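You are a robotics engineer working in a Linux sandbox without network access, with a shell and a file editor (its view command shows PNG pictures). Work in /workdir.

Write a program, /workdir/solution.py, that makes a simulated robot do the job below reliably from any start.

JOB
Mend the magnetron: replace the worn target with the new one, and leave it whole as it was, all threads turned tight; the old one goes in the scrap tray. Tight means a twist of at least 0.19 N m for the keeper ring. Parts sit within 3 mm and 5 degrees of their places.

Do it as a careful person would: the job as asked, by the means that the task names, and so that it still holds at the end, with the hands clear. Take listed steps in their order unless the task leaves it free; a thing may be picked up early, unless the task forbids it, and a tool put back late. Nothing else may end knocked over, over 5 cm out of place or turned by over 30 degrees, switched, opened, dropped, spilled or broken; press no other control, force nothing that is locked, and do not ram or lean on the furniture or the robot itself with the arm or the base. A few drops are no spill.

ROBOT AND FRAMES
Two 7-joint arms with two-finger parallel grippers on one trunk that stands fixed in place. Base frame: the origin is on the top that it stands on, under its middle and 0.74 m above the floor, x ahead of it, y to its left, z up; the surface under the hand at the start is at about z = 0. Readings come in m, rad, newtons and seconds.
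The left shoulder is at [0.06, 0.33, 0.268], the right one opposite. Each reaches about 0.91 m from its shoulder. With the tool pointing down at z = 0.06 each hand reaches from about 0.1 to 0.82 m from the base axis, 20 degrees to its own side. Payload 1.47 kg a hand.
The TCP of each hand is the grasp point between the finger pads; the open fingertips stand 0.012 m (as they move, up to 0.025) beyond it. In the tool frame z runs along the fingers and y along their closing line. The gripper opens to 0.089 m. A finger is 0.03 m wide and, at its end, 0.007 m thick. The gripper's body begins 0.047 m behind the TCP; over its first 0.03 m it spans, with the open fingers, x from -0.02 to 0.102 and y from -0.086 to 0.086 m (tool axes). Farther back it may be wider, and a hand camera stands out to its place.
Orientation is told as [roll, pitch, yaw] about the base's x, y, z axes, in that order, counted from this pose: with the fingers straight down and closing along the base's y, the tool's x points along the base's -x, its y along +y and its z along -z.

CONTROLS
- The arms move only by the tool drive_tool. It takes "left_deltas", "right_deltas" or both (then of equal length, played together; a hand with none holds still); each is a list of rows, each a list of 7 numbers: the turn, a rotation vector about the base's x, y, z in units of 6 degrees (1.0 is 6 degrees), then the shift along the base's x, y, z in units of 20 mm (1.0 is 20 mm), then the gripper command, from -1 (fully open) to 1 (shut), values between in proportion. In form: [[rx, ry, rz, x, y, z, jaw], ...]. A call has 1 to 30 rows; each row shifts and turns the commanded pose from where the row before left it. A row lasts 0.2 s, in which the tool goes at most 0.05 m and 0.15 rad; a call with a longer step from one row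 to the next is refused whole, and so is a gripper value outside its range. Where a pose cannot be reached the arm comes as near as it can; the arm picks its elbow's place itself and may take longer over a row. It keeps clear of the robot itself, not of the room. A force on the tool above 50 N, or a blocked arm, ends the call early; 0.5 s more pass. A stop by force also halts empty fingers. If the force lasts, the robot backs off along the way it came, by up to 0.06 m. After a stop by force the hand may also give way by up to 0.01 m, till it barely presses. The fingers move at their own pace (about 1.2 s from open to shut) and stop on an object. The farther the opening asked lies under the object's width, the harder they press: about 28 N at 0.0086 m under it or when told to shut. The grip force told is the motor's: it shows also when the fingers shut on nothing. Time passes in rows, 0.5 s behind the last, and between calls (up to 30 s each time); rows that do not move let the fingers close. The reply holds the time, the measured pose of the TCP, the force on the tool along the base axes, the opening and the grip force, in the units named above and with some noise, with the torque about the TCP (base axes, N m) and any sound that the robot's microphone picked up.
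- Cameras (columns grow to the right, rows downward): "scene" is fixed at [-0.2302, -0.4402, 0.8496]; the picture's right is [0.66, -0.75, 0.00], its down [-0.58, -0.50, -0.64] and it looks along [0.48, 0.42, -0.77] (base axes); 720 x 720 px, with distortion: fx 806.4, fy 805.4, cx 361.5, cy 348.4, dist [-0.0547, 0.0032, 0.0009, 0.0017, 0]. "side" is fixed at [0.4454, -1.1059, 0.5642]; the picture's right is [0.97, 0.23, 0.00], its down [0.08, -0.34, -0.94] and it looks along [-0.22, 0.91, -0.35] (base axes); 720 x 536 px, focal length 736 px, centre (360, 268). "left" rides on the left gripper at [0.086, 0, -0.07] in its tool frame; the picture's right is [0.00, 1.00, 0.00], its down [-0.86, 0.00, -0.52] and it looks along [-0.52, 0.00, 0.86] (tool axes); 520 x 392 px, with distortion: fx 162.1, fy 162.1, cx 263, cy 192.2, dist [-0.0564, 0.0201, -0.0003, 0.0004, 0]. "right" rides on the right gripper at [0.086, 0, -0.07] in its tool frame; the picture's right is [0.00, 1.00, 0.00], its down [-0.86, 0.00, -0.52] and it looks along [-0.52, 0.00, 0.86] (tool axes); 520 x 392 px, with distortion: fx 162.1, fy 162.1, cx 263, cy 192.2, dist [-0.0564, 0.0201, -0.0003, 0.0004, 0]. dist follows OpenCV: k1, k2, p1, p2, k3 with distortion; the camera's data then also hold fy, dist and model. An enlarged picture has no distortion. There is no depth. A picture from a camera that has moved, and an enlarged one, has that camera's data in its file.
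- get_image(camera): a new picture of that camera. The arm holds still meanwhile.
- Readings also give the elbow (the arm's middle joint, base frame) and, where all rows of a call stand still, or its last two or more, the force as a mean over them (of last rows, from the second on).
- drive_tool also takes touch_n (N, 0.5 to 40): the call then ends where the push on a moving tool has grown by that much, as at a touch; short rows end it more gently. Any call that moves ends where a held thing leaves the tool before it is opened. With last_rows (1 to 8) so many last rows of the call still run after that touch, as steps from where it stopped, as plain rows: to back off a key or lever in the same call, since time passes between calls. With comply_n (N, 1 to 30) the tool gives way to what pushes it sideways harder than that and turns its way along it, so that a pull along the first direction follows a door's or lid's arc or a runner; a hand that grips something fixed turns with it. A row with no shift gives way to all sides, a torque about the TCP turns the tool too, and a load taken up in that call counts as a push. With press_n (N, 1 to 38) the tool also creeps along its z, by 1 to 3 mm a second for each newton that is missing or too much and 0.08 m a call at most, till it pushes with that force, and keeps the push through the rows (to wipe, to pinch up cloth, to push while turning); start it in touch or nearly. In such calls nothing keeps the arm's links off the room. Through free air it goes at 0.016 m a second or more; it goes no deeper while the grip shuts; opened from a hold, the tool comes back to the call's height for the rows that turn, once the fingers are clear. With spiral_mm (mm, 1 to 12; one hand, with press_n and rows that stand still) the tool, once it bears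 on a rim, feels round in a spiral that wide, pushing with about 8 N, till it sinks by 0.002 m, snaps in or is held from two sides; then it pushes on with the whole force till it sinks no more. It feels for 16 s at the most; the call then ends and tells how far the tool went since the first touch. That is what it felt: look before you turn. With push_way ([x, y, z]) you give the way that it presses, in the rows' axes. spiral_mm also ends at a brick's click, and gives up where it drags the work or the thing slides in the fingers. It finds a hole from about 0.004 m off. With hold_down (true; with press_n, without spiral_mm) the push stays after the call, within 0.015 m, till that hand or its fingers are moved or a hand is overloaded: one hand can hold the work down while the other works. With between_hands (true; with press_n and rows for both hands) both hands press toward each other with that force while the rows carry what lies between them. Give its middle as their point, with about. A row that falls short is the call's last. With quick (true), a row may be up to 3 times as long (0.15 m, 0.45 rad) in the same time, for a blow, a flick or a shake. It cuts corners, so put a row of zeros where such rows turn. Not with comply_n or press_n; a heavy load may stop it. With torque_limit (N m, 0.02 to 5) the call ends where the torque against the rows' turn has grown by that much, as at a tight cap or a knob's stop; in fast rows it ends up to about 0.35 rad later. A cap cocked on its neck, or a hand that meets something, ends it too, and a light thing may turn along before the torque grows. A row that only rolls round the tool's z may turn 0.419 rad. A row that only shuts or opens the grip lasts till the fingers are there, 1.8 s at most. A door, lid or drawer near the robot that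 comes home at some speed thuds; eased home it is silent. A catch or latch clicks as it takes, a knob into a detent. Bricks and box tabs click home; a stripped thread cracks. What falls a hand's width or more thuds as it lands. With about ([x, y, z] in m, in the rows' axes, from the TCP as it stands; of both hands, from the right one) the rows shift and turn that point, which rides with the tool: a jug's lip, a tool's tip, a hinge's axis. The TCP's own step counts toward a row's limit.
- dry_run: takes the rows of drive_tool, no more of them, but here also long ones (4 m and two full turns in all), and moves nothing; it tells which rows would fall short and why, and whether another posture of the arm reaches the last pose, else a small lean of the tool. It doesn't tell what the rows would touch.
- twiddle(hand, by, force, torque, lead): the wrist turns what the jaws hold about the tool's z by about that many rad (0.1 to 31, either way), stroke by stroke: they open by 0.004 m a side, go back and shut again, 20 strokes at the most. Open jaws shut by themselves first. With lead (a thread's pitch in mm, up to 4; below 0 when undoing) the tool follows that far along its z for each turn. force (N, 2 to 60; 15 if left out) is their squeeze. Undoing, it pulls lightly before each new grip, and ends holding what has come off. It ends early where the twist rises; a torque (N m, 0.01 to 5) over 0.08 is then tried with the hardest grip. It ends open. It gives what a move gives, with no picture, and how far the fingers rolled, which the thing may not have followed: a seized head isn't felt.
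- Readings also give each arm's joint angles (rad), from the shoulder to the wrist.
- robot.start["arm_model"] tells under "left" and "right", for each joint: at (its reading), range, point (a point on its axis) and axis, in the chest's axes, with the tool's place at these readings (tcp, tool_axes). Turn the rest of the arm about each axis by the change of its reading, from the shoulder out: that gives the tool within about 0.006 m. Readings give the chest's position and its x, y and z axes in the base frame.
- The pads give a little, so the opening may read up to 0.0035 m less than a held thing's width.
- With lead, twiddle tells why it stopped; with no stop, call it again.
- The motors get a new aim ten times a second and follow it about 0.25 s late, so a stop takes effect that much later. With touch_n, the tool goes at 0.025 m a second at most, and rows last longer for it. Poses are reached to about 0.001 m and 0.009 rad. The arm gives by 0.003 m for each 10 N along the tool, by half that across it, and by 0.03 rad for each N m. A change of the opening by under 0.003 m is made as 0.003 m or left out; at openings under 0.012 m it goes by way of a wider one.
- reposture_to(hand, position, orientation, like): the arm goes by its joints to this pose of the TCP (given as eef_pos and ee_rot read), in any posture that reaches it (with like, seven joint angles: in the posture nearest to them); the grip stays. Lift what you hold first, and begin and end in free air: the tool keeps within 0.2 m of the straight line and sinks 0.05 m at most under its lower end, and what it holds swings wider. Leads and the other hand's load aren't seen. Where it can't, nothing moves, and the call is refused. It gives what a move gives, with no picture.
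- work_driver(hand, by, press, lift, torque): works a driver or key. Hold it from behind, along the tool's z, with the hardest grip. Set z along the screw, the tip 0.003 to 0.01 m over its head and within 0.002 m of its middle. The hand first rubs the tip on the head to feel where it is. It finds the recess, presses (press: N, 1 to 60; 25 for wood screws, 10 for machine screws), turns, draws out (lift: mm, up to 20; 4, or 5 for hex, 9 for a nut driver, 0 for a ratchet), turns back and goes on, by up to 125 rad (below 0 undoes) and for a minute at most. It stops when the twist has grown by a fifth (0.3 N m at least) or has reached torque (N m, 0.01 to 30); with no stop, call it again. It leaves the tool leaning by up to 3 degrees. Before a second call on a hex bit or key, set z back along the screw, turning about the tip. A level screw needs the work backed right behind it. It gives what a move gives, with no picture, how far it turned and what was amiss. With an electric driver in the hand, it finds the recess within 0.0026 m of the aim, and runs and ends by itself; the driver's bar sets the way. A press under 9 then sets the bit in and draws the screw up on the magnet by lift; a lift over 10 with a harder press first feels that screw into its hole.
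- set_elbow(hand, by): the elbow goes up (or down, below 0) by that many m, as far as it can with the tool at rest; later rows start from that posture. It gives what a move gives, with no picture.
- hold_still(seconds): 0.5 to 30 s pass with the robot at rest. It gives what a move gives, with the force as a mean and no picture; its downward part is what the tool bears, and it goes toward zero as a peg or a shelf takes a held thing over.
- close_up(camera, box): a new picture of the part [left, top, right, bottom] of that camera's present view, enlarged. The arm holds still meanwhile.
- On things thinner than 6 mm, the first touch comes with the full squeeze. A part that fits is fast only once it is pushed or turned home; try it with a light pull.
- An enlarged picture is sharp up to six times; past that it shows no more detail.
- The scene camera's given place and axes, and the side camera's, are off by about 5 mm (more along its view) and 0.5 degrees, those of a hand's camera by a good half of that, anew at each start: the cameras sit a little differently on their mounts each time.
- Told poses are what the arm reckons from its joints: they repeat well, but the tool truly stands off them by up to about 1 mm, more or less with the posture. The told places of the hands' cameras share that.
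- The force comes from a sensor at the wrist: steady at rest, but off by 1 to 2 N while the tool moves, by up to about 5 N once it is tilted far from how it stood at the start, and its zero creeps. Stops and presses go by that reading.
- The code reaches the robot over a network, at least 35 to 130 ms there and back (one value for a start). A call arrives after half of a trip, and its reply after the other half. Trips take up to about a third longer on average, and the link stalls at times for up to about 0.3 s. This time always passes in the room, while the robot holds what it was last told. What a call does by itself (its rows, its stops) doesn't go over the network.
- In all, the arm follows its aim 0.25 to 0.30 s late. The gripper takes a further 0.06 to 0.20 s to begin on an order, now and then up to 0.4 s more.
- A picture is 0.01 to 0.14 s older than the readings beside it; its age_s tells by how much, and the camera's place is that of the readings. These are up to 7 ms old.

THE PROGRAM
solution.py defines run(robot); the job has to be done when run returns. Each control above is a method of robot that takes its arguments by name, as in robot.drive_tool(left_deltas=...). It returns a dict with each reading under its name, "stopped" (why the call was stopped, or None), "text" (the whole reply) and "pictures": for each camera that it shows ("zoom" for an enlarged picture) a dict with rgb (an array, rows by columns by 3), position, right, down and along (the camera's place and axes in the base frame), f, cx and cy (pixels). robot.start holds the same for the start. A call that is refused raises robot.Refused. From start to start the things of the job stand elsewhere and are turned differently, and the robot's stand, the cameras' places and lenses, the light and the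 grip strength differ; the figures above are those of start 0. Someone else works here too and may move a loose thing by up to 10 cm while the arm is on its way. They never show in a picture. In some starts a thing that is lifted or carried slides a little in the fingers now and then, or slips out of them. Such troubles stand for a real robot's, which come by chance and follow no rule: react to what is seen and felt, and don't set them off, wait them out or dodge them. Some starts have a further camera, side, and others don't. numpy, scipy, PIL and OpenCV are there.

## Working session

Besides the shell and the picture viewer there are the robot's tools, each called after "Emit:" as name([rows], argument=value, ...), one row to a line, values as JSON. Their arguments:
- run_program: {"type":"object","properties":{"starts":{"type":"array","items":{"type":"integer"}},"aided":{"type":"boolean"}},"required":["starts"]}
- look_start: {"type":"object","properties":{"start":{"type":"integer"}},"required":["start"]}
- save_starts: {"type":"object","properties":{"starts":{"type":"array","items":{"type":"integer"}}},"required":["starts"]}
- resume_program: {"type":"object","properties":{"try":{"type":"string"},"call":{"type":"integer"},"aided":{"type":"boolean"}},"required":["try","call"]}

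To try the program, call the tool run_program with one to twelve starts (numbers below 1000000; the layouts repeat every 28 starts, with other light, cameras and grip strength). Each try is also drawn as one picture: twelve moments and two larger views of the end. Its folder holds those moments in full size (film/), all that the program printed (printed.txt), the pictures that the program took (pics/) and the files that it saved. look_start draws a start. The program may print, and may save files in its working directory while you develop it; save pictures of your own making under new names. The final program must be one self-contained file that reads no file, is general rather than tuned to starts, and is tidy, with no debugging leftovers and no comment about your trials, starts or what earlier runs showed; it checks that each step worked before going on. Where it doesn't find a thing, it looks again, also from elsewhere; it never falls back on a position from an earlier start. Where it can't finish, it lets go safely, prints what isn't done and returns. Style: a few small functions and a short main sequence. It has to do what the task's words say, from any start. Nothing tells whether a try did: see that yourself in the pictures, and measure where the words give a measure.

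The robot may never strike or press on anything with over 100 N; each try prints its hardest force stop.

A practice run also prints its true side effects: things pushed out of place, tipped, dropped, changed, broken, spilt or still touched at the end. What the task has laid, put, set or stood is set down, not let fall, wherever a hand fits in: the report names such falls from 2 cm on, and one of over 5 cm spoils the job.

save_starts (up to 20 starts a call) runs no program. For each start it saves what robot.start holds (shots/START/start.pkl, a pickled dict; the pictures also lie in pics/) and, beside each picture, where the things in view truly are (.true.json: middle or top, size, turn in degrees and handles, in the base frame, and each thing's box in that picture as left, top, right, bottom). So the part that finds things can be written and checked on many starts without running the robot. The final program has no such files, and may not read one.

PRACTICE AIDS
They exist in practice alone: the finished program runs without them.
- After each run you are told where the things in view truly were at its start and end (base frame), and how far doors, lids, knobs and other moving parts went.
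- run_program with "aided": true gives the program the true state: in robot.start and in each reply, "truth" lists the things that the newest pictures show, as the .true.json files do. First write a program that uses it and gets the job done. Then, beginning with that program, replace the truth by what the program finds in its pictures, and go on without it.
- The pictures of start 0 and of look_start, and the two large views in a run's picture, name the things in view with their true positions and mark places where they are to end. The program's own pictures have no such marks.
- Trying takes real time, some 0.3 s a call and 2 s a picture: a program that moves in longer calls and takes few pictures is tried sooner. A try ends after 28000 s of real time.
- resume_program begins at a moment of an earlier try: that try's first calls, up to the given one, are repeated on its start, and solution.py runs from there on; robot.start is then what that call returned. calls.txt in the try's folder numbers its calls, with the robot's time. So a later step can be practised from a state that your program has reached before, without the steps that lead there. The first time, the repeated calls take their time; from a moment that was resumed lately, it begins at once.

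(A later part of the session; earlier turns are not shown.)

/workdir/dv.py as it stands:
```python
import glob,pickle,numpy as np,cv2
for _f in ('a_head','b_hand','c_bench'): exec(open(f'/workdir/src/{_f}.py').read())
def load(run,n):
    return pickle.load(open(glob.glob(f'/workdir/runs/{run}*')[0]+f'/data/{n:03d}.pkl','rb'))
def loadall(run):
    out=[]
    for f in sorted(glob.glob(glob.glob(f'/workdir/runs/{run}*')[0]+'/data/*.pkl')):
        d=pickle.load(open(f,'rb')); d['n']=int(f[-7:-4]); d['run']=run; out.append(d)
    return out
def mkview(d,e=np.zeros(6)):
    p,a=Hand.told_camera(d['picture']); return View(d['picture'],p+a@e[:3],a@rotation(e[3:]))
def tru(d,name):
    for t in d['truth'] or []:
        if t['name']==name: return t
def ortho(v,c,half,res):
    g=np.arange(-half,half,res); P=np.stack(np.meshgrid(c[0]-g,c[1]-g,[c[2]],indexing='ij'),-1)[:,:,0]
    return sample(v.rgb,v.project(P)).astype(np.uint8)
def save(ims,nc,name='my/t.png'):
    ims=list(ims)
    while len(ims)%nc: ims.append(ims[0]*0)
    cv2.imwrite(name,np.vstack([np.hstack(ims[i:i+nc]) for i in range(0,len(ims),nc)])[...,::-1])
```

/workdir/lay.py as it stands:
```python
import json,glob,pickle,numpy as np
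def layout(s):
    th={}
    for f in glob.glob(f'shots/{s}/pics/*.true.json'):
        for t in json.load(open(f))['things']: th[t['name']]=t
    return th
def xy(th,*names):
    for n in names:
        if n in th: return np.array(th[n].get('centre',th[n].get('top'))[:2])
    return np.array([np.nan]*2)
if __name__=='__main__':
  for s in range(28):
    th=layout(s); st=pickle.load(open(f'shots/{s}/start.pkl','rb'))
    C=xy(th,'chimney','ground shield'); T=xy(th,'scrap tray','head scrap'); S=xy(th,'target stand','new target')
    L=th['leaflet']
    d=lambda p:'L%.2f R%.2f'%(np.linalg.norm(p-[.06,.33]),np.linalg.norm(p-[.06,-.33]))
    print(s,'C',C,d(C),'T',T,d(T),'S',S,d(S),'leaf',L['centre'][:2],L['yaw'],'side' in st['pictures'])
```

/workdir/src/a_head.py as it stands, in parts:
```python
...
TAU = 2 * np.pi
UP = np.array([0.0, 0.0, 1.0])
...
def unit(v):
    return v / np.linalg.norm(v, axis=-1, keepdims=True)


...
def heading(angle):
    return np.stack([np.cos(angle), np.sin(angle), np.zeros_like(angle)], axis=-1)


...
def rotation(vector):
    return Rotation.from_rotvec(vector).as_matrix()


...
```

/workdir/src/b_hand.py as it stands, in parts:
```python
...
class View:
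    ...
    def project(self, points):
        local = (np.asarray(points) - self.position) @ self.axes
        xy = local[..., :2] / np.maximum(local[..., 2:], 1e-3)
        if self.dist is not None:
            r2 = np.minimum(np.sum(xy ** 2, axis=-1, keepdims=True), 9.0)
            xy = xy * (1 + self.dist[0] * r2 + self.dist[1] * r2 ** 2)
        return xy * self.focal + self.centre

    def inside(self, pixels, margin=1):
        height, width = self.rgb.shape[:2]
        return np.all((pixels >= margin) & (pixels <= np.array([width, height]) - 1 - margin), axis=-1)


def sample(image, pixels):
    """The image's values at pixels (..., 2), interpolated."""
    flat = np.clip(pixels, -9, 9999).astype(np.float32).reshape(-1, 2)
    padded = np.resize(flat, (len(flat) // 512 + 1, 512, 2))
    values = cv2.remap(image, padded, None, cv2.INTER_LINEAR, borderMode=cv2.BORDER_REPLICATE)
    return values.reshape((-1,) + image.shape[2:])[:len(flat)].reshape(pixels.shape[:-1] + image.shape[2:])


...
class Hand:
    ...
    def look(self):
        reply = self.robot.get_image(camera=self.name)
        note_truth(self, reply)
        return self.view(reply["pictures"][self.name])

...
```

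View /workdir/my/t.png

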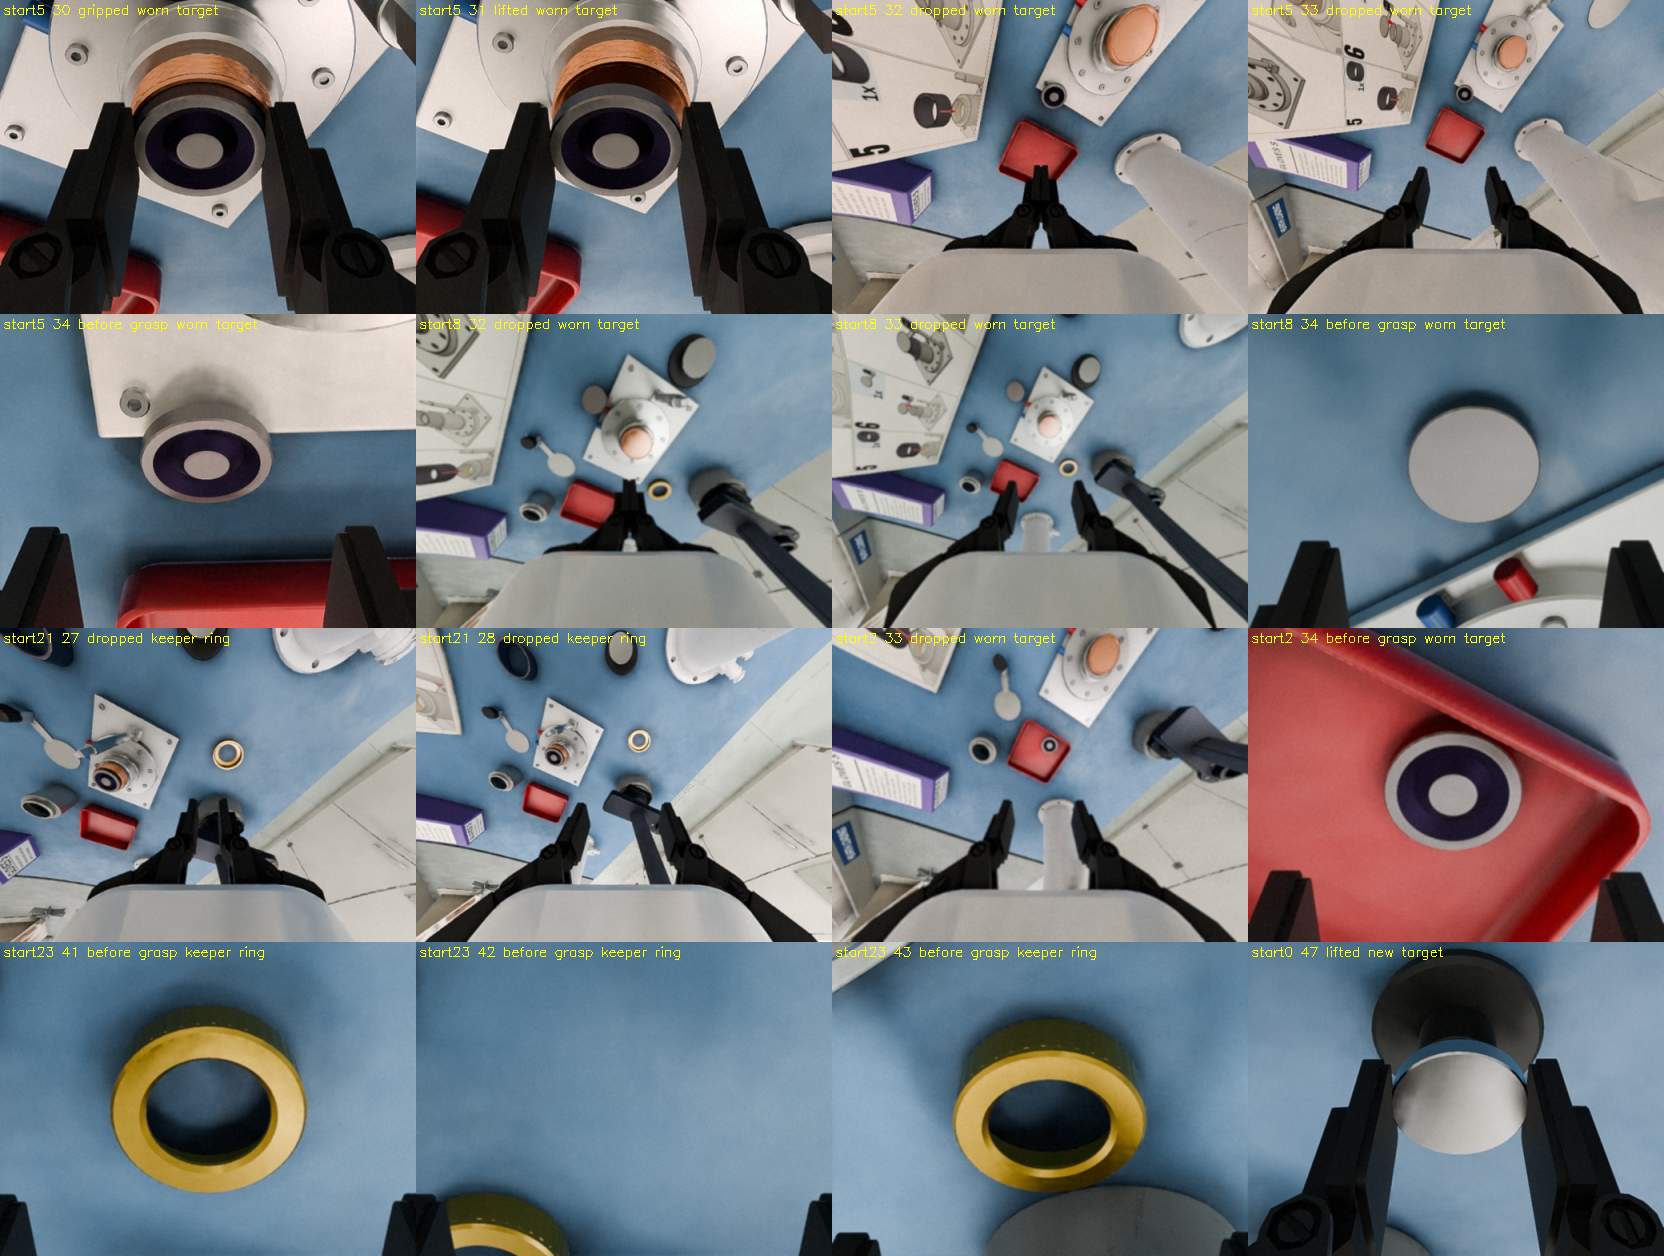

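```bash
cd /workdir
mkdir -p v && cat > v/edges.py <<'EOF'
import sys; sys.path.insert(0,'/workdir')
from dv import *
def grads(view, blur):
    c = view.__dict__.setdefault('_g', {})
    if blur not in c:
        logs = cv2.GaussianBlur(np.log(view.rgb + 20), (0, 0), blur)
        c[blur] = (cv2.Sobel(logs, -1, 1, 0, scale=blur / 8), cv2.Sobel(logs, -1, 0, 1, scale=blur / 8))
    return c[blur]
def response(view, pixels, normals, blur):
    gx, gy = (sample(g, pixels) for g in grads(view, blur))
    nx, ny = normals[..., :1], normals[..., 1:]
    across = np.linalg.norm(gx * nx + gy * ny, axis=-1); along = np.linalg.norm(gx * ny - gy * nx, axis=-1)
    return np.maximum(across - 2 * along, 0) * view.inside(pixels, 3)
def trace_edges(view, points, tangents):
    pixels = view.project(points)
    d = unit(view.project(points + 1e-4 * tangents) - pixels)
    return pixels, d[..., ::-1] * (1, -1)
def circle(r, z, n=72, c=(0, 0)):
    a = np.arange(n) * TAU / n
    return r * heading(a) + (c[0], c[1], z), heading(a + np.pi / 2)
def seg(a, b, n):
    a, b = np.array(a, float), np.array(b, float); s = (np.arange(n) + 0.5)[:, None] / n
    return a + s * (b - a), np.tile(unit(b - a), (n, 1))
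def join(*e): return np.vstack([x[0] for x in e]), np.vstack([x[1] for x in e])
def nearest(view, pixels, normals, reach, blur=1.0, floor=0.008):
    steps = np.arange(-reach, reach + 0.01, 0.5)
    r = response(view, pixels[:, None] + steps[:, None] * normals[:, None], normals[:, None], blur)
    mid = r[:, 1:-1]; peak = (mid > r[:, :-2]) & (mid >= r[:, 2:]) & (mid > floor)
    merit = peak * mid / (mid + 0.02) * np.exp(-(steps[1:-1] / (0.6 * reach)) ** 2)
    k = merit.argmax(1); i = np.arange(len(k)); a, b, c = r[i, k], r[i, k + 1], r[i, k + 2]
    off = steps[k + 1] + 0.25 * (a - c) / np.minimum(a - 2 * b + c, -1e-9)
    return np.where(merit[i, k] > 0, off, 0), np.where(merit[i, k] > 0, b / (b + 0.02), 0)
def icp(layout, guess, spread, reaches=(16, 10, 6, 4, 3, 2.5)):
    x = np.zeros(len(guess)); spread = np.array(spread, float)
    for reach in reaches:
        T = []
        for view, p, t in layout(guess + x * spread):
            px, n = trace_edges(view, p, t); off, w = nearest(view, px, n, reach, 1.0 if reach < 8 else 1.5)
            T.append((px + off[:, None] * n, n, w))
        def res(x):
            out = [w * np.sum((v.project(p) - q) * n, -1) for (v, p, t), (q, n, w) in zip(layout(guess + x * spread), T)]
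            return np.concatenate(out + [x * 0.3])
        s = least_squares(res, x, loss='cauchy', f_scale=reach / 5, max_nfev=8); x = s.x
    W = np.concatenate([t[2] for t in T]); r = s.fun[:len(W)][W > 0] / W[W > 0]
    return guess + x * spread, (np.mean(W > 0), np.median(abs(r)))
def draw(view, pts, scale=1):
    im = np.clip(view.rgb, 0, 255).astype(np.uint8).copy()
    if scale != 1: im = cv2.resize(im, None, fx=scale, fy=scale, interpolation=cv2.INTER_CUBIC)
    for q in view.project(pts):
        q = (q + 0.5) * scale - 0.5
        if np.all(abs(q) < 5000): cv2.circle(im, (int(round(q[0])), int(round(q[1]))), 1 if scale > 1 else 0, (255, 0, 0), -1)
    return im
import lay
def centre_of(run):
    return np.append(lay.xy(lay.layout(int(run.split('start')[1]) % 28), 'chimney', 'ground shield'), 0)
EOF
cat > v/cal1.py <<'EOF'
from edges import *
import pickle
RUNS=['012_start1','013_start5','013_start2','013_start8']+[f'016_start{s}' for s in (0,2,5,6,7,8,9,21,23,26)]
def model(g):
    hx,hy,zp=g[:3]
    c=[(hx,hy,zp),(-hx,hy,zp),(-hx,-hy,zp),(hx,-hy,zp)]
    return join(*[seg(c[i],c[(i+1)%4],30) for i in range(4)],circle(0.028,0.103,60),circle(0.011,0.131,24,(0,-0.0655)))
G=[0.065,0.09,0.008]
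if __name__=='__main__':
  out={}; ims=[]
  for run in RUNS:
    D=[load(run,n) for n in (5,6,7)]; C=centre_of(run); V=[mkview(d) for d in D]; base=[(v.position,v.axes) for v in V]
    P,T=model(G)
    def layout(x):
        R=rotation(UP*x[9])
        for v,(p,a) in zip(V,base): v.position,v.axes=p+a@x[:3],a@rotation(x[3:6])
        return [(v,C+x[6:9]+P@R.T,T@R.T) for v in V]
    x,q=icp(layout,np.zeros(10),[.003]*3+[.005]*3+[.001]*3+[.01],(20,16,12,8,6,4,3,2.5,2.5))
    print(run,np.round(x*1000,1),np.round(q,2)); out[run]=x
    if len(ims)<6: ims+=[draw(v,p) for v,p,t in layout(x)]
  pickle.dump(out,open('/workdir/v/cal.pkl','wb')); save(ims,3,'/workdir/my/t.png')
EOF
cd v && time python cal1.py
```

```text
Traceback (most recent call last):
  File "/workdir/v/cal1.py", line 18, in <module>
    x,q=icp(layout,np.zeros(10),[.003]*3+[.005]*3+[.001]*3+[.01],(20,16,12,8,6,4,3,2.5,2.5))
        ~~~^^^^^^^^^^^^^^^^^^^^^^^^^^^^^^^^^^^^^^^^^^^^^^^^^^^^^^^^^^^^^^^^^^^^^^^^^^^^^^^^^
  File "/workdir/v/edges.py", line 43, in icp
    s = least_squares(res, x, loss='cauchy', f_scale=reach / 5, max_nfev=8); x = s.x
ValueError: Residuals are not finite in the initial point.

real	0m0.595s
user	0m0.541s
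sys	0m0.086s
```

View /workdir/my/t.png

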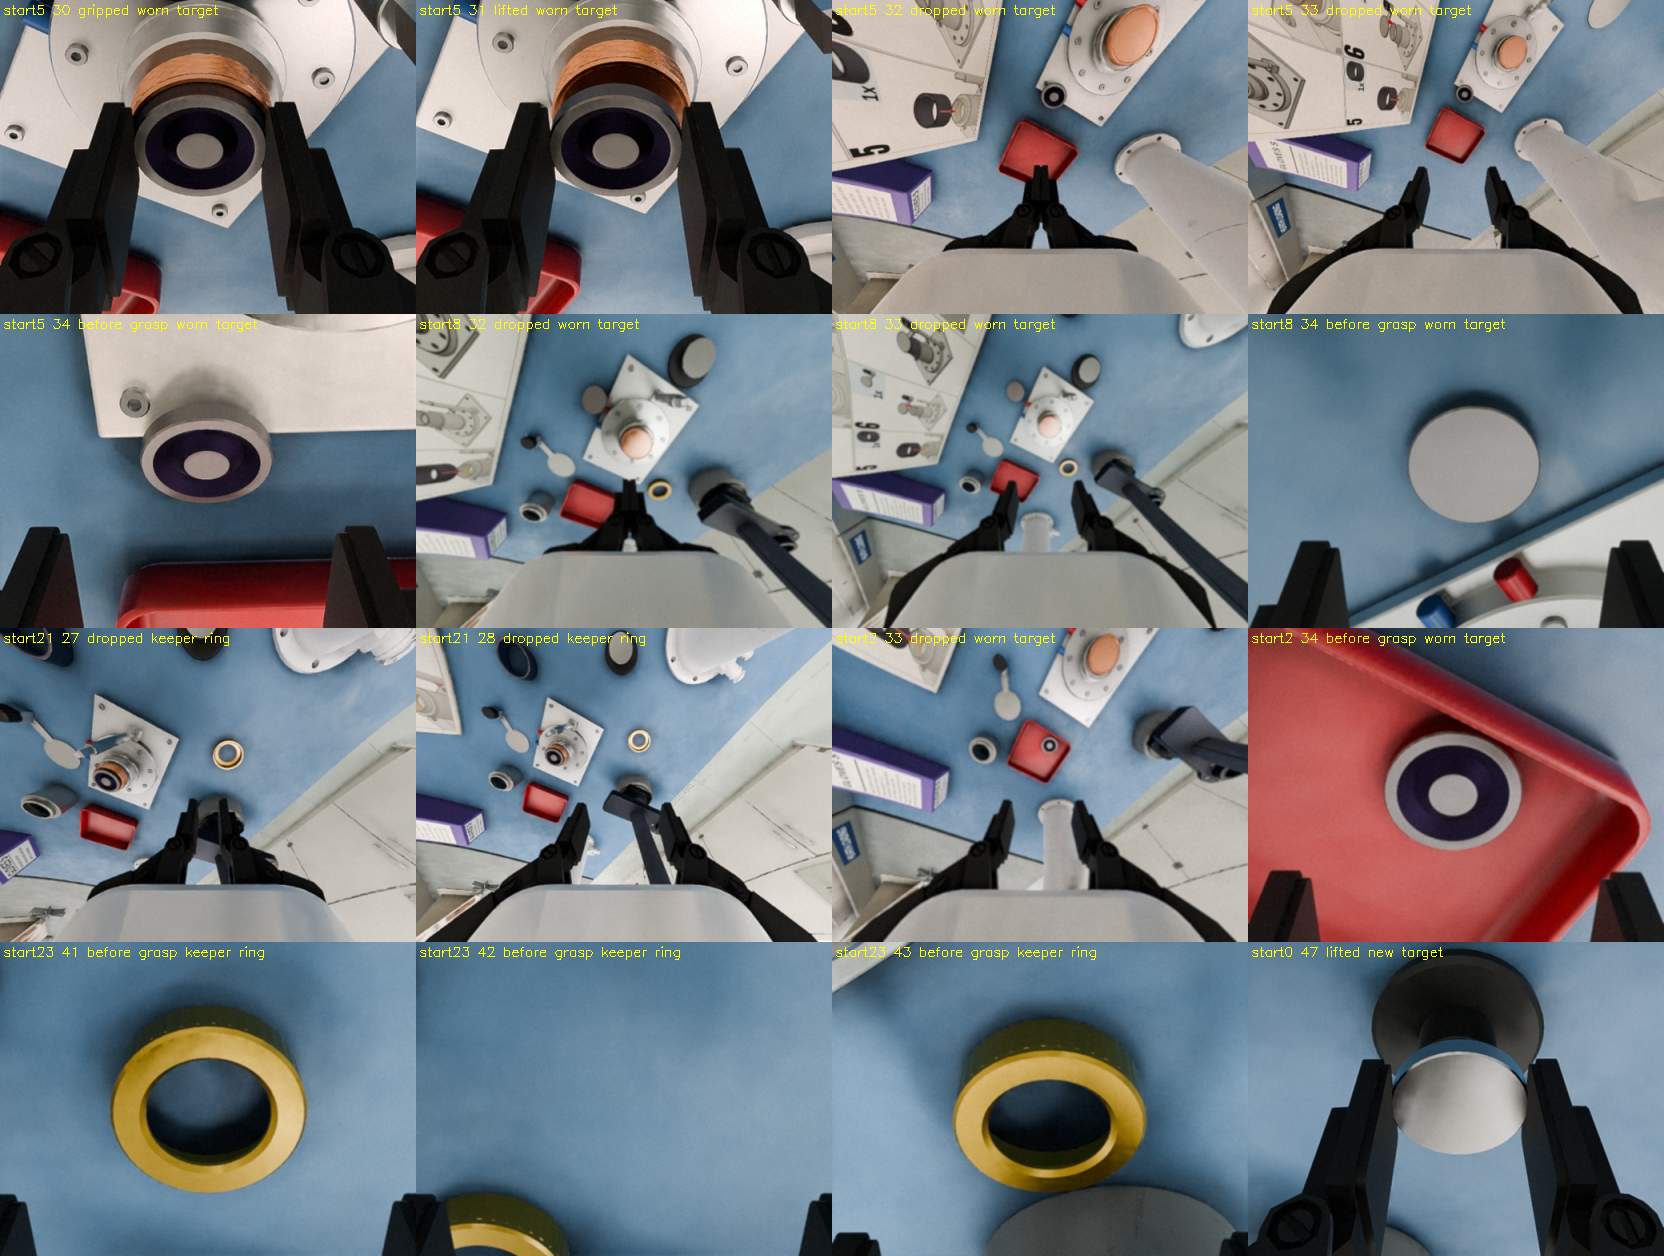

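```bash
cd /workdir && time python v/cal1.py
```

```text
012_start1 [-0.5 -0.4  0.9 -4.6  5.7  0.8  0.1  0.4  0.2 -2.3] [0.83 0.33]
013_start5 [ 1.3  2.2  0.3 -9.9 -2.2  1.7 -1.7  0.1  0.3  1.8] [0.82 0.34]
013_start2 [-0.7 -1.3  2.9 -3.6  1.5 -1.4  1.4  0.7  0.  -4.3] [0.82 0.33]
013_start8 [-2.8  2.2 -4.6  1.8 -0.   0.8  0.1 -0.2 -0.8  2.9] [0.83 0.43]
016_start0 [-0.7 -1.1  4.2 -5.   2.8  3.  -0.3 -0.3  0.2  3.6] [0.85 0.37]
016_start2 [-0.8 -2.1  2.8 -5.7  2.1 -2.   1.3  0.5 -0.1 -3.9] [0.8 0.4]
016_start5 [  1.8   0.9   0.7 -13.3  -1.9   0.2  -1.6  -0.5  -0.1   4.7] [0.82 0.33]
016_start6 [ 2.  -1.1 -5.9 -0.5 -3.  -1.8  0.2 -0.1  0.1 -4.1] [0.86 0.37]
016_start7 [-0.1 -0.2  8.  -3.6  1.5 -0.8  0.6 -0.5  0.1 -3.1] [0.83 0.37]
016_start8 [-2.3  2.  -5.   0.6 -1.6  0.1  0.2 -0.1 -0.5  2.2] [0.83 0.37]
016_start9 [ 1.6 -0.8  1.9 -5.   0.4  1.2  0.2  0.3  0.4 -2.3] [0.83 0.36]
016_start21 [ 1.9 -3.8 -1.5 -6.4  2.7  0.1  0.4  0.6 -0.   1.7] [0.82 0.37]
016_start23 [-1.2 -3.3  5.3 -6.7  2.4  0.4  0.2 -0.5  0.8  2.3] [0.82 0.36]
016_start26 [ 1.  -0.8 -0.9 -4.   0.2  0.1 -0.2  1.2 -0.1  3.4] [0.83 0.34]
real	0m2.674s
user	0m2.679s
sys	0m0.107s
```

```bash
cd /workdir && cat > v/tomo.py <<'EOF'
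from edges import *
from cal1 import RUNS
import pickle,sys
CAL=pickle.load(open('/workdir/v/cal.pkl','rb'))
def tomo(v,c,rs,zs,blur=0.8):
    a=np.arange(48)*TAU/48
    P=c+rs[None,:,None,None]*heading(a)+zs[:,None,None,None]*UP
    px,n=trace_edges(v,P,heading(a+np.pi/2)); r=response(v,px,n,blur)
    return (r/(r+0.03)).mean(-1)
def pics(tag,first=True):
    for run in RUNS:
        for d in ALL[run]:
            if d['tag']==tag:
                yield run,d
                if first: break
ALL={r:loadall(r) for r in RUNS}
def chart(T,rs,zs,title,k=3):
    im=cv2.applyColorMap((255*np.clip(T/T.max(),0,1)**2).astype(np.uint8)[::-1],cv2.COLORMAP_INFERNO)[...,::-1]
    im=cv2.resize(im,None,fx=k,fy=k,interpolation=cv2.INTER_NEAREST).copy(); cv2.putText(im,title,(3,14),0,0.5,(255,255,255),1); return im
def peaks(T,rs,zs,n=12):
    m=(ndimage.maximum_filter(T,5)==T); idx=np.argwhere(m); idx=idx[np.argsort(-T[m])][:n]
    return [(round(rs[j]*1000,1),round(zs[i]*1000,1),round(float(T[i,j]),2)) for i,j in idx]
if __name__=='__main__':
  ims=[]
  for tag,z0 in (('before grasp chimney',0.099),('before grasp ground shield',0.082),('before grasp keeper ring',0.070),('before grasp worn target',0.066),('fitted new target',0.066)):
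    rs=np.arange(0.005,0.033,0.0002); zs=z0+np.arange(-0.028,0.004,0.0002); S=[]
    for run,d in pics(tag):
        x=CAL[run]; v=mkview(d,x[:6]); c=centre_of(run)+x[6:9]
        if S:
            M=np.mean(S,0); M=M-ndimage.gaussian_filter(M,4); top=np.argsort(-M.ravel())[:150]; i,j=np.unravel_index(top,M.shape)
            a=np.arange(36)*TAU/36; P=rs[j,None,None]*heading(a)+zs[i,None,None]*UP
            def sc(o):
                px,n=trace_edges(v,c+o+P,heading(a+np.pi/2)); r=response(v,px,n,0.8); return np.sum((r/(r+0.03)).mean(-1)*M[i,j])
            best=np.zeros(3)
            for st in (0.0004,0.0002,0.0001):
                O=best+st*(np.array(list(np.ndindex(3,3,3)))-1); best=O[np.argmax([sc(o) for o in O])]
            c=c+best
        S.append(tomo(v,c,rs,zs))
    T=np.mean(S,0); print(tag,len(S),[tuple(map(float,p)) for p in peaks(T,rs,zs)]); ims.append(chart(T,rs,zs,tag[7:],2))
  save(ims,5,'/workdir/my/t.png')
EOF
time python v/tomo.py
```

```text
before grasp chimney 13 [(23.4, 98.4, 0.85), (24.0, 100.2, 0.82), (26.2, 99.6, 0.74), (24.8, 96.8, 0.63), (25.8, 98.4, 0.63), (19.2, 86.2, 0.62), (25.8, 75.4, 0.62), (26.0, 76.2, 0.61), (19.2, 83.4, 0.61), (18.6, 85.2, 0.59), (21.4, 83.2, 0.56), (24.6, 101.6, 0.53)]
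before grasp ground shield 13 [(6.6, 66.8, 0.96), (19.8, 82.2, 0.93), (23.0, 81.4, 0.69), (22.2, 79.4, 0.66), (15.2, 67.4, 0.64), (29.8, 74.6, 0.61), (16.2, 69.2, 0.6), (20.6, 84.2, 0.58), (13.8, 72.2, 0.57), (15.2, 74.2, 0.57), (28.8, 75.4, 0.56), (14.6, 71.0, 0.55)]
before grasp keeper ring 13 [(6.6, 67.4, 0.92), (15.4, 67.4, 0.89), (16.6, 68.8, 0.88), (16.4, 67.6, 0.86), (18.0, 70.6, 0.83), (25.6, 69.4, 0.8), (24.6, 70.4, 0.7), (25.8, 56.2, 0.5), (11.0, 63.4, 0.5), (12.0, 60.6, 0.46), (12.4, 61.4, 0.45), (24.4, 46.0, 0.44)]
before grasp worn target 12 [(6.6, 67.0, 0.95), (15.6, 66.8, 0.94), (19.2, 66.4, 0.8), (20.8, 64.2, 0.73), (20.2, 61.6, 0.72), (21.8, 63.0, 0.67), (20.8, 60.4, 0.63), (18.0, 63.8, 0.58), (16.8, 69.2, 0.53), (25.0, 46.4, 0.52), (21.6, 60.0, 0.51), (26.4, 44.6, 0.5)]
fitted new target 6 [(19.4, 66.2, 0.75), (20.8, 64.2, 0.7), (21.8, 62.8, 0.62), (20.4, 62.0, 0.55), (20.2, 63.0, 0.51), (22.2, 61.2, 0.49), (25.0, 46.4, 0.48), (26.4, 44.6, 0.47), (19.6, 61.8, 0.45), (22.4, 50.6, 0.43), (22.2, 59.8, 0.41), (20.6, 60.0, 0.39)]
real	0m23.353s
user	0m19.568s
sys	0m2.402s
```

View /workdir/my/t.png

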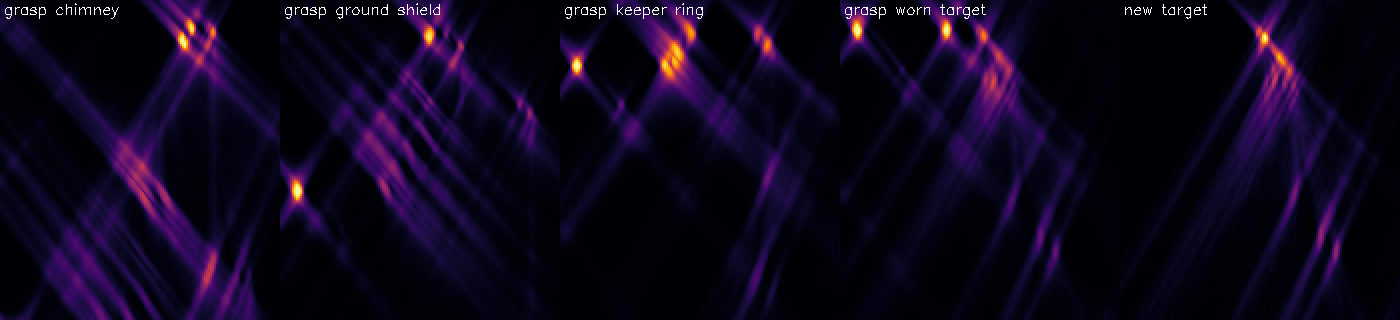

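```bash
cd /workdir && python - <<'EOF'
from dv import *
D=loadall('016_start9')
def g(tag,k=0): return [d for d in D if d['tag']==tag][k]
ims=[]
for tag in ('over spot chimney','over spot ground shield','over spot keeper ring','before grasp worn target','over seat new target','over seat shutter'):
    ims.append(np.array(g(tag)['picture']['rgb']).astype(np.uint8)); print(tag,ims[-1].shape,g(tag)['picture']['f'])
save(ims,3)
EOF
```

```text
over spot chimney (392, 520, 3) 495.4
over spot ground shield (392, 520, 3) 528.9
over spot keeper ring (392, 520, 3) 508.3
before grasp worn target (392, 520, 3) 625.2
over seat new target (392, 520, 3) 528.9
over seat shutter (392, 520, 3) 309.0
```

View /workdir/my/t.png

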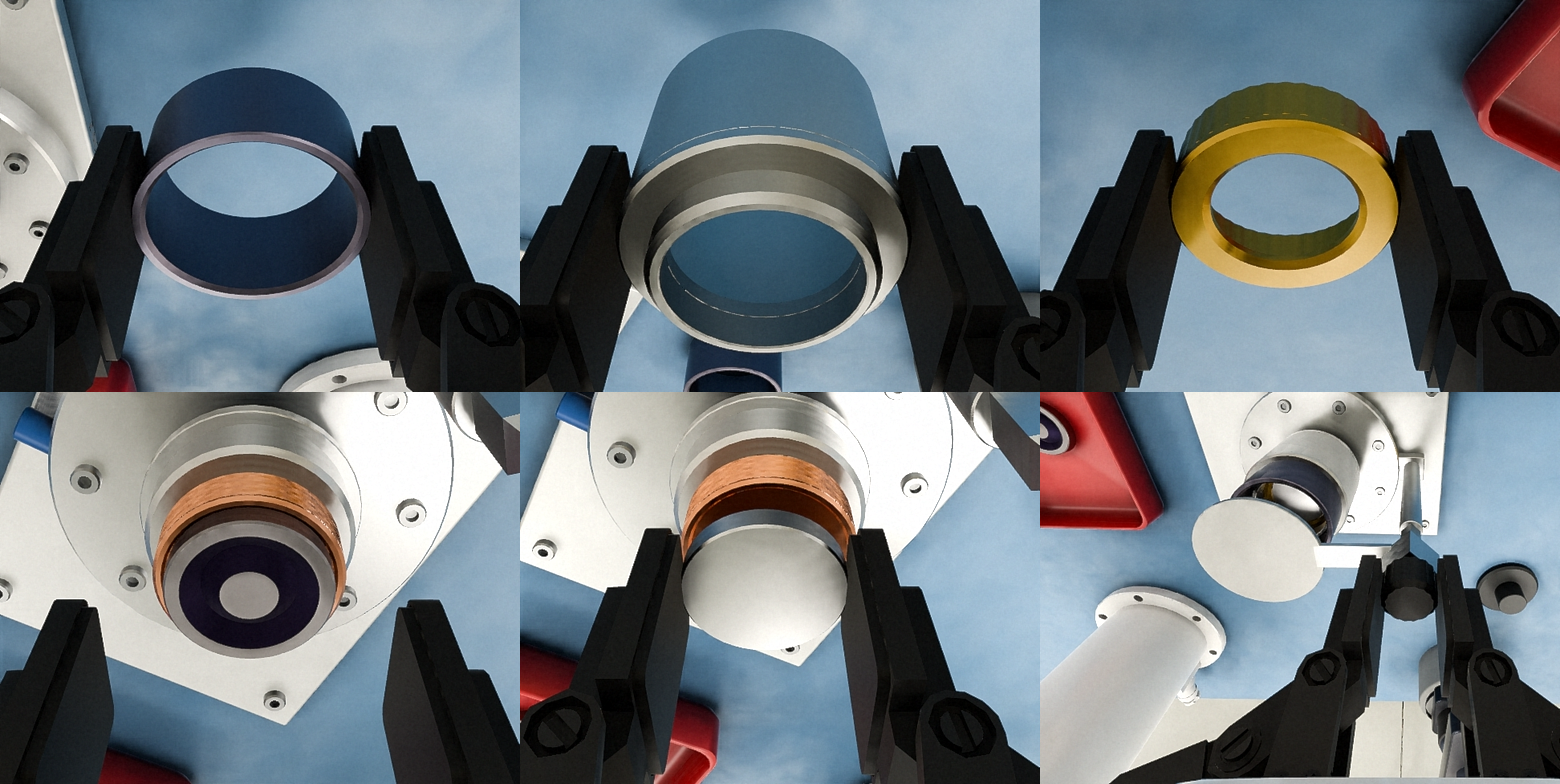

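```bash
cd /workdir && for s in 0 7 9 26; do echo "## $s"; grep -B22 '^STROKES' runs/016_start$s/printed.txt | tail -23 | grep -E 'torque|STROKES' | sed -E 's/.*r=\[([^]]*)\].*T=\[([^]]*)\].*w=/r=\1 T=\2 w=/' | cut -c1-170 | tail -8; done; grep -E '^stance new' runs/016_start7/printed.txt; grep -c unreach runs/016_start7/printed.txt; grep -A32 'over seat ground' runs/016_start9/printed.txt | grep -E '^   ' | sed -n '3,24p' | cut -c1-150; python - <<'EOF'
import pickle,numpy as np
for s in (0,11):
    st=pickle.load(open(f'shots/{s}/start.pkl','rb')); m=st['arm_model']
    print(st['right_joint angles'],st['left_joint angles'],st['right_eef_pos'],st['right_ee_rot']); print(m['right']['range'],m['right']['point'][:3])
EOF
```

```text
## 0
torque [-0.06  0.08  0.52]
torque [-0.02  0.07  0.47]
torque [-0.02  0.05  0.42]
torque [-0.04  0.04  0.33]
torque [-0.02  0.08  0.29]
torque [-0.04  0.07  0.2 ]
torque [-0.04  0.06  0.16]
STROKES 10
## 7
torque [ 0.08 -0.06  0.43]
torque [-0.01  0.01  0.41]
torque [ 0.07 -0.01  0.35]
torque [ 0.01 -0.04  0.27]
torque [ 0.02 -0.05  0.24]
torque [ 0.02 -0.01  0.38]
torque [ 0.03 -0.05  0.45]
STROKES 10
## 9
torque [-0.05 -0.03  0.45]
torque [-0.06 -0.05  0.39]
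torque [ 0.01 -0.02  0.3 ]
torque [-0.02 -0.05  0.24]
torque [0.   0.01 0.38]
torque [-0.05  0.03  0.48]
torque [ 0.03 -0.06  0.52]
STROKES 10
## 26
torque [-0.01  0.09  0.3 ]
torque [0.01 0.08 0.24]
torque [0.01 0.05 0.35]
torque [0.01 0.09 0.44]
torque [-0.03  0.07  0.51]
torque [0.01 0.08 0.51]
torque [-0.01  0.07  0.48]
STROKES 10
stance new target [ 0.243 -0.32   0.052] 2.59 lean -0.07 0.03 0.059
32
   454.7 l p=[0.26, 0.1304, 0.0805] r=[0.0, 0.0, 2.083] F=[-0.2, 0.1, -0.5] T=[-0.02, -0.03, 0.01] w=0.0744 g=0.1 
   455.9 l p=[0.2592, 0.1304, 0.1269] r=[0.0, 0.002, 2.083] F=[-0.4, 0.1, -0.6] T=[-0.02, -0.06, 0.01] w=0.0744 g=0.0 
   457.2 l p=[0.2598, 0.1301, 0.1013] r=[0.0, 0.0, 2.083] F=[-0.1, 0.0, -0.5] T=[0.0, -0.01, 0.01] w=0.0744 g=0.0 
   459.0 l p=[0.2598, 0.13, 0.1013] r=[0.0, 0.002, 2.083] F=[0.1, 0.2, -0.4] T=[-0.01, 0.04, 0.01] w=0.0449 g=27.2 
   460.1 l p=[0.2599, 0.1299, 0.1012] r=[0.002, 0.0, 2.083] F=[-1.8, 1.9, 4.9] T=[0.02, 0.07, 0.02] w=0.0449 g=26.9 
   461.1 l p=[0.2601, 0.1297, 0.1011] r=[0.0, 0.0, 2.085] F=[-3.6, 3.5, 10.1] T=[0.08, 0.08, 0.06] w=0.0449 g=27.7 
   462.1 l p=[0.2608, 0.1291, 0.1002] r=[-0.002, 0.003, 2.086] F=[-3.6, 2.6, 12.7] T=[0.09, 0.01, 0.08] w=0.0449 g=27.1 
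   463.1 l p=[0.2609, 0.1289, 0.0997] r=[0.002, 0.002, 2.086] F=[-4.9, 3.5, 15.7] T=[0.12, 0.13, 0.09] w=0.0449 g=27.3 
   464.1 l p=[0.2603, 0.1297, 0.0987] r=[0.0, -0.002, 2.087] F=[-6.6, 6.5, 18.9] T=[0.13, 0.09, 0.12] w=0.0449 g=27.1 heard: snap
   465.2 l p=[0.2602, 0.1298, 0.0987] r=[0.0, 0.0, 2.087] F=[-0.2, 0.0, -0.2] T=[0.01, -0.03, 0.12] w=0.0449 g=26.6 
   466.8 l p=[0.2602, 0.1298, 0.0986] r=[0.0, 0.0, 2.087] F=[-0.4, 0.1, -0.6] T=[-0.01, -0.05, 0.02] w=0.0744 g=0.0 
   468.0 l p=[0.2598, 0.1303, 0.1263] r=[0.0, 0.0, 2.087] F=[-0.3, 0.0, -0.7] T=[0.0, -0.05, 0.01] w=0.0744 g=0.1 
   471.8 l p=[0.1291, 0.0751, 0.1743] r=[-0.003, 0.002, 1.562] F=[-0.1, 0.2, -0.4] T=[-0.03, -0.01, 0.01] w=0.0676 g=0.1 
   474.6 l p=[0.1295, 0.0753, 0.0785] r=[-0.001, 0.002, 1.564] F=[0.0, 0.1, -0.4] T=[-0.03, 0.0, 0.01] w=0.0676 g=0.1 
   477.3 l p=[0.13, 0.0748, 0.0291] r=[-0.001, 0.002, 1.564] F=[-0.1, 0.3, -0.3] T=[-0.05, 0.0, 0.0] w=0.0676 g=0.1 touch_n=5 
   478.9 l p=[0.13, 0.0749, 0.0292] r=[-0.004, 0.001, 1.557] F=[0.0, -0.1, -0.2] T=[-0.02, -0.04, 0.01] w=0.0516 g=27.6 
[1.08, -0.717, -0.424, 2.173, -0.274, 1.637, -2.409] [1.068, -0.424, -0.4, 2.103, -0.161, 1.435, -2.414] [0.3258, -0.2169, 0.371] [0.0, 0.0, 0.002]
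[[-3.05433, 3.05433], [-2.02458, 2.05949], [-3.05433, 3.05433], [-0.05236, 3.15905], [-3.05433, 3.05433], [-1.65806, 3.10669], [-3.05433, 3.05433]] [[0.06, -0.33, 0.0], [0.06, -0.33, 0.0], [-0.0306, -0.5, 0.2208]]
[-1.038, -0.639, 0.791, 2.199, 0.443, 1.435, 2.721] [0.393, 0.096, 0.267, 1.525, -0.026, 1.522, -2.482] [0.4206, -0.3286, 0.3025] [0.0, -0.001, 0.002]
[[-3.05433, 3.05433], [-2.02458, 2.05949], [-3.05433, 3.05433], [-0.05236, 3.15905], [-3.05433, 3.05433], [-1.65806, 3.10669], [-3.05433, 3.05433]] [[0.06, -0.33, 0.0], [0.06, -0.33, 0.0], [-0.0287, -0.1794, 0.2352]]
```

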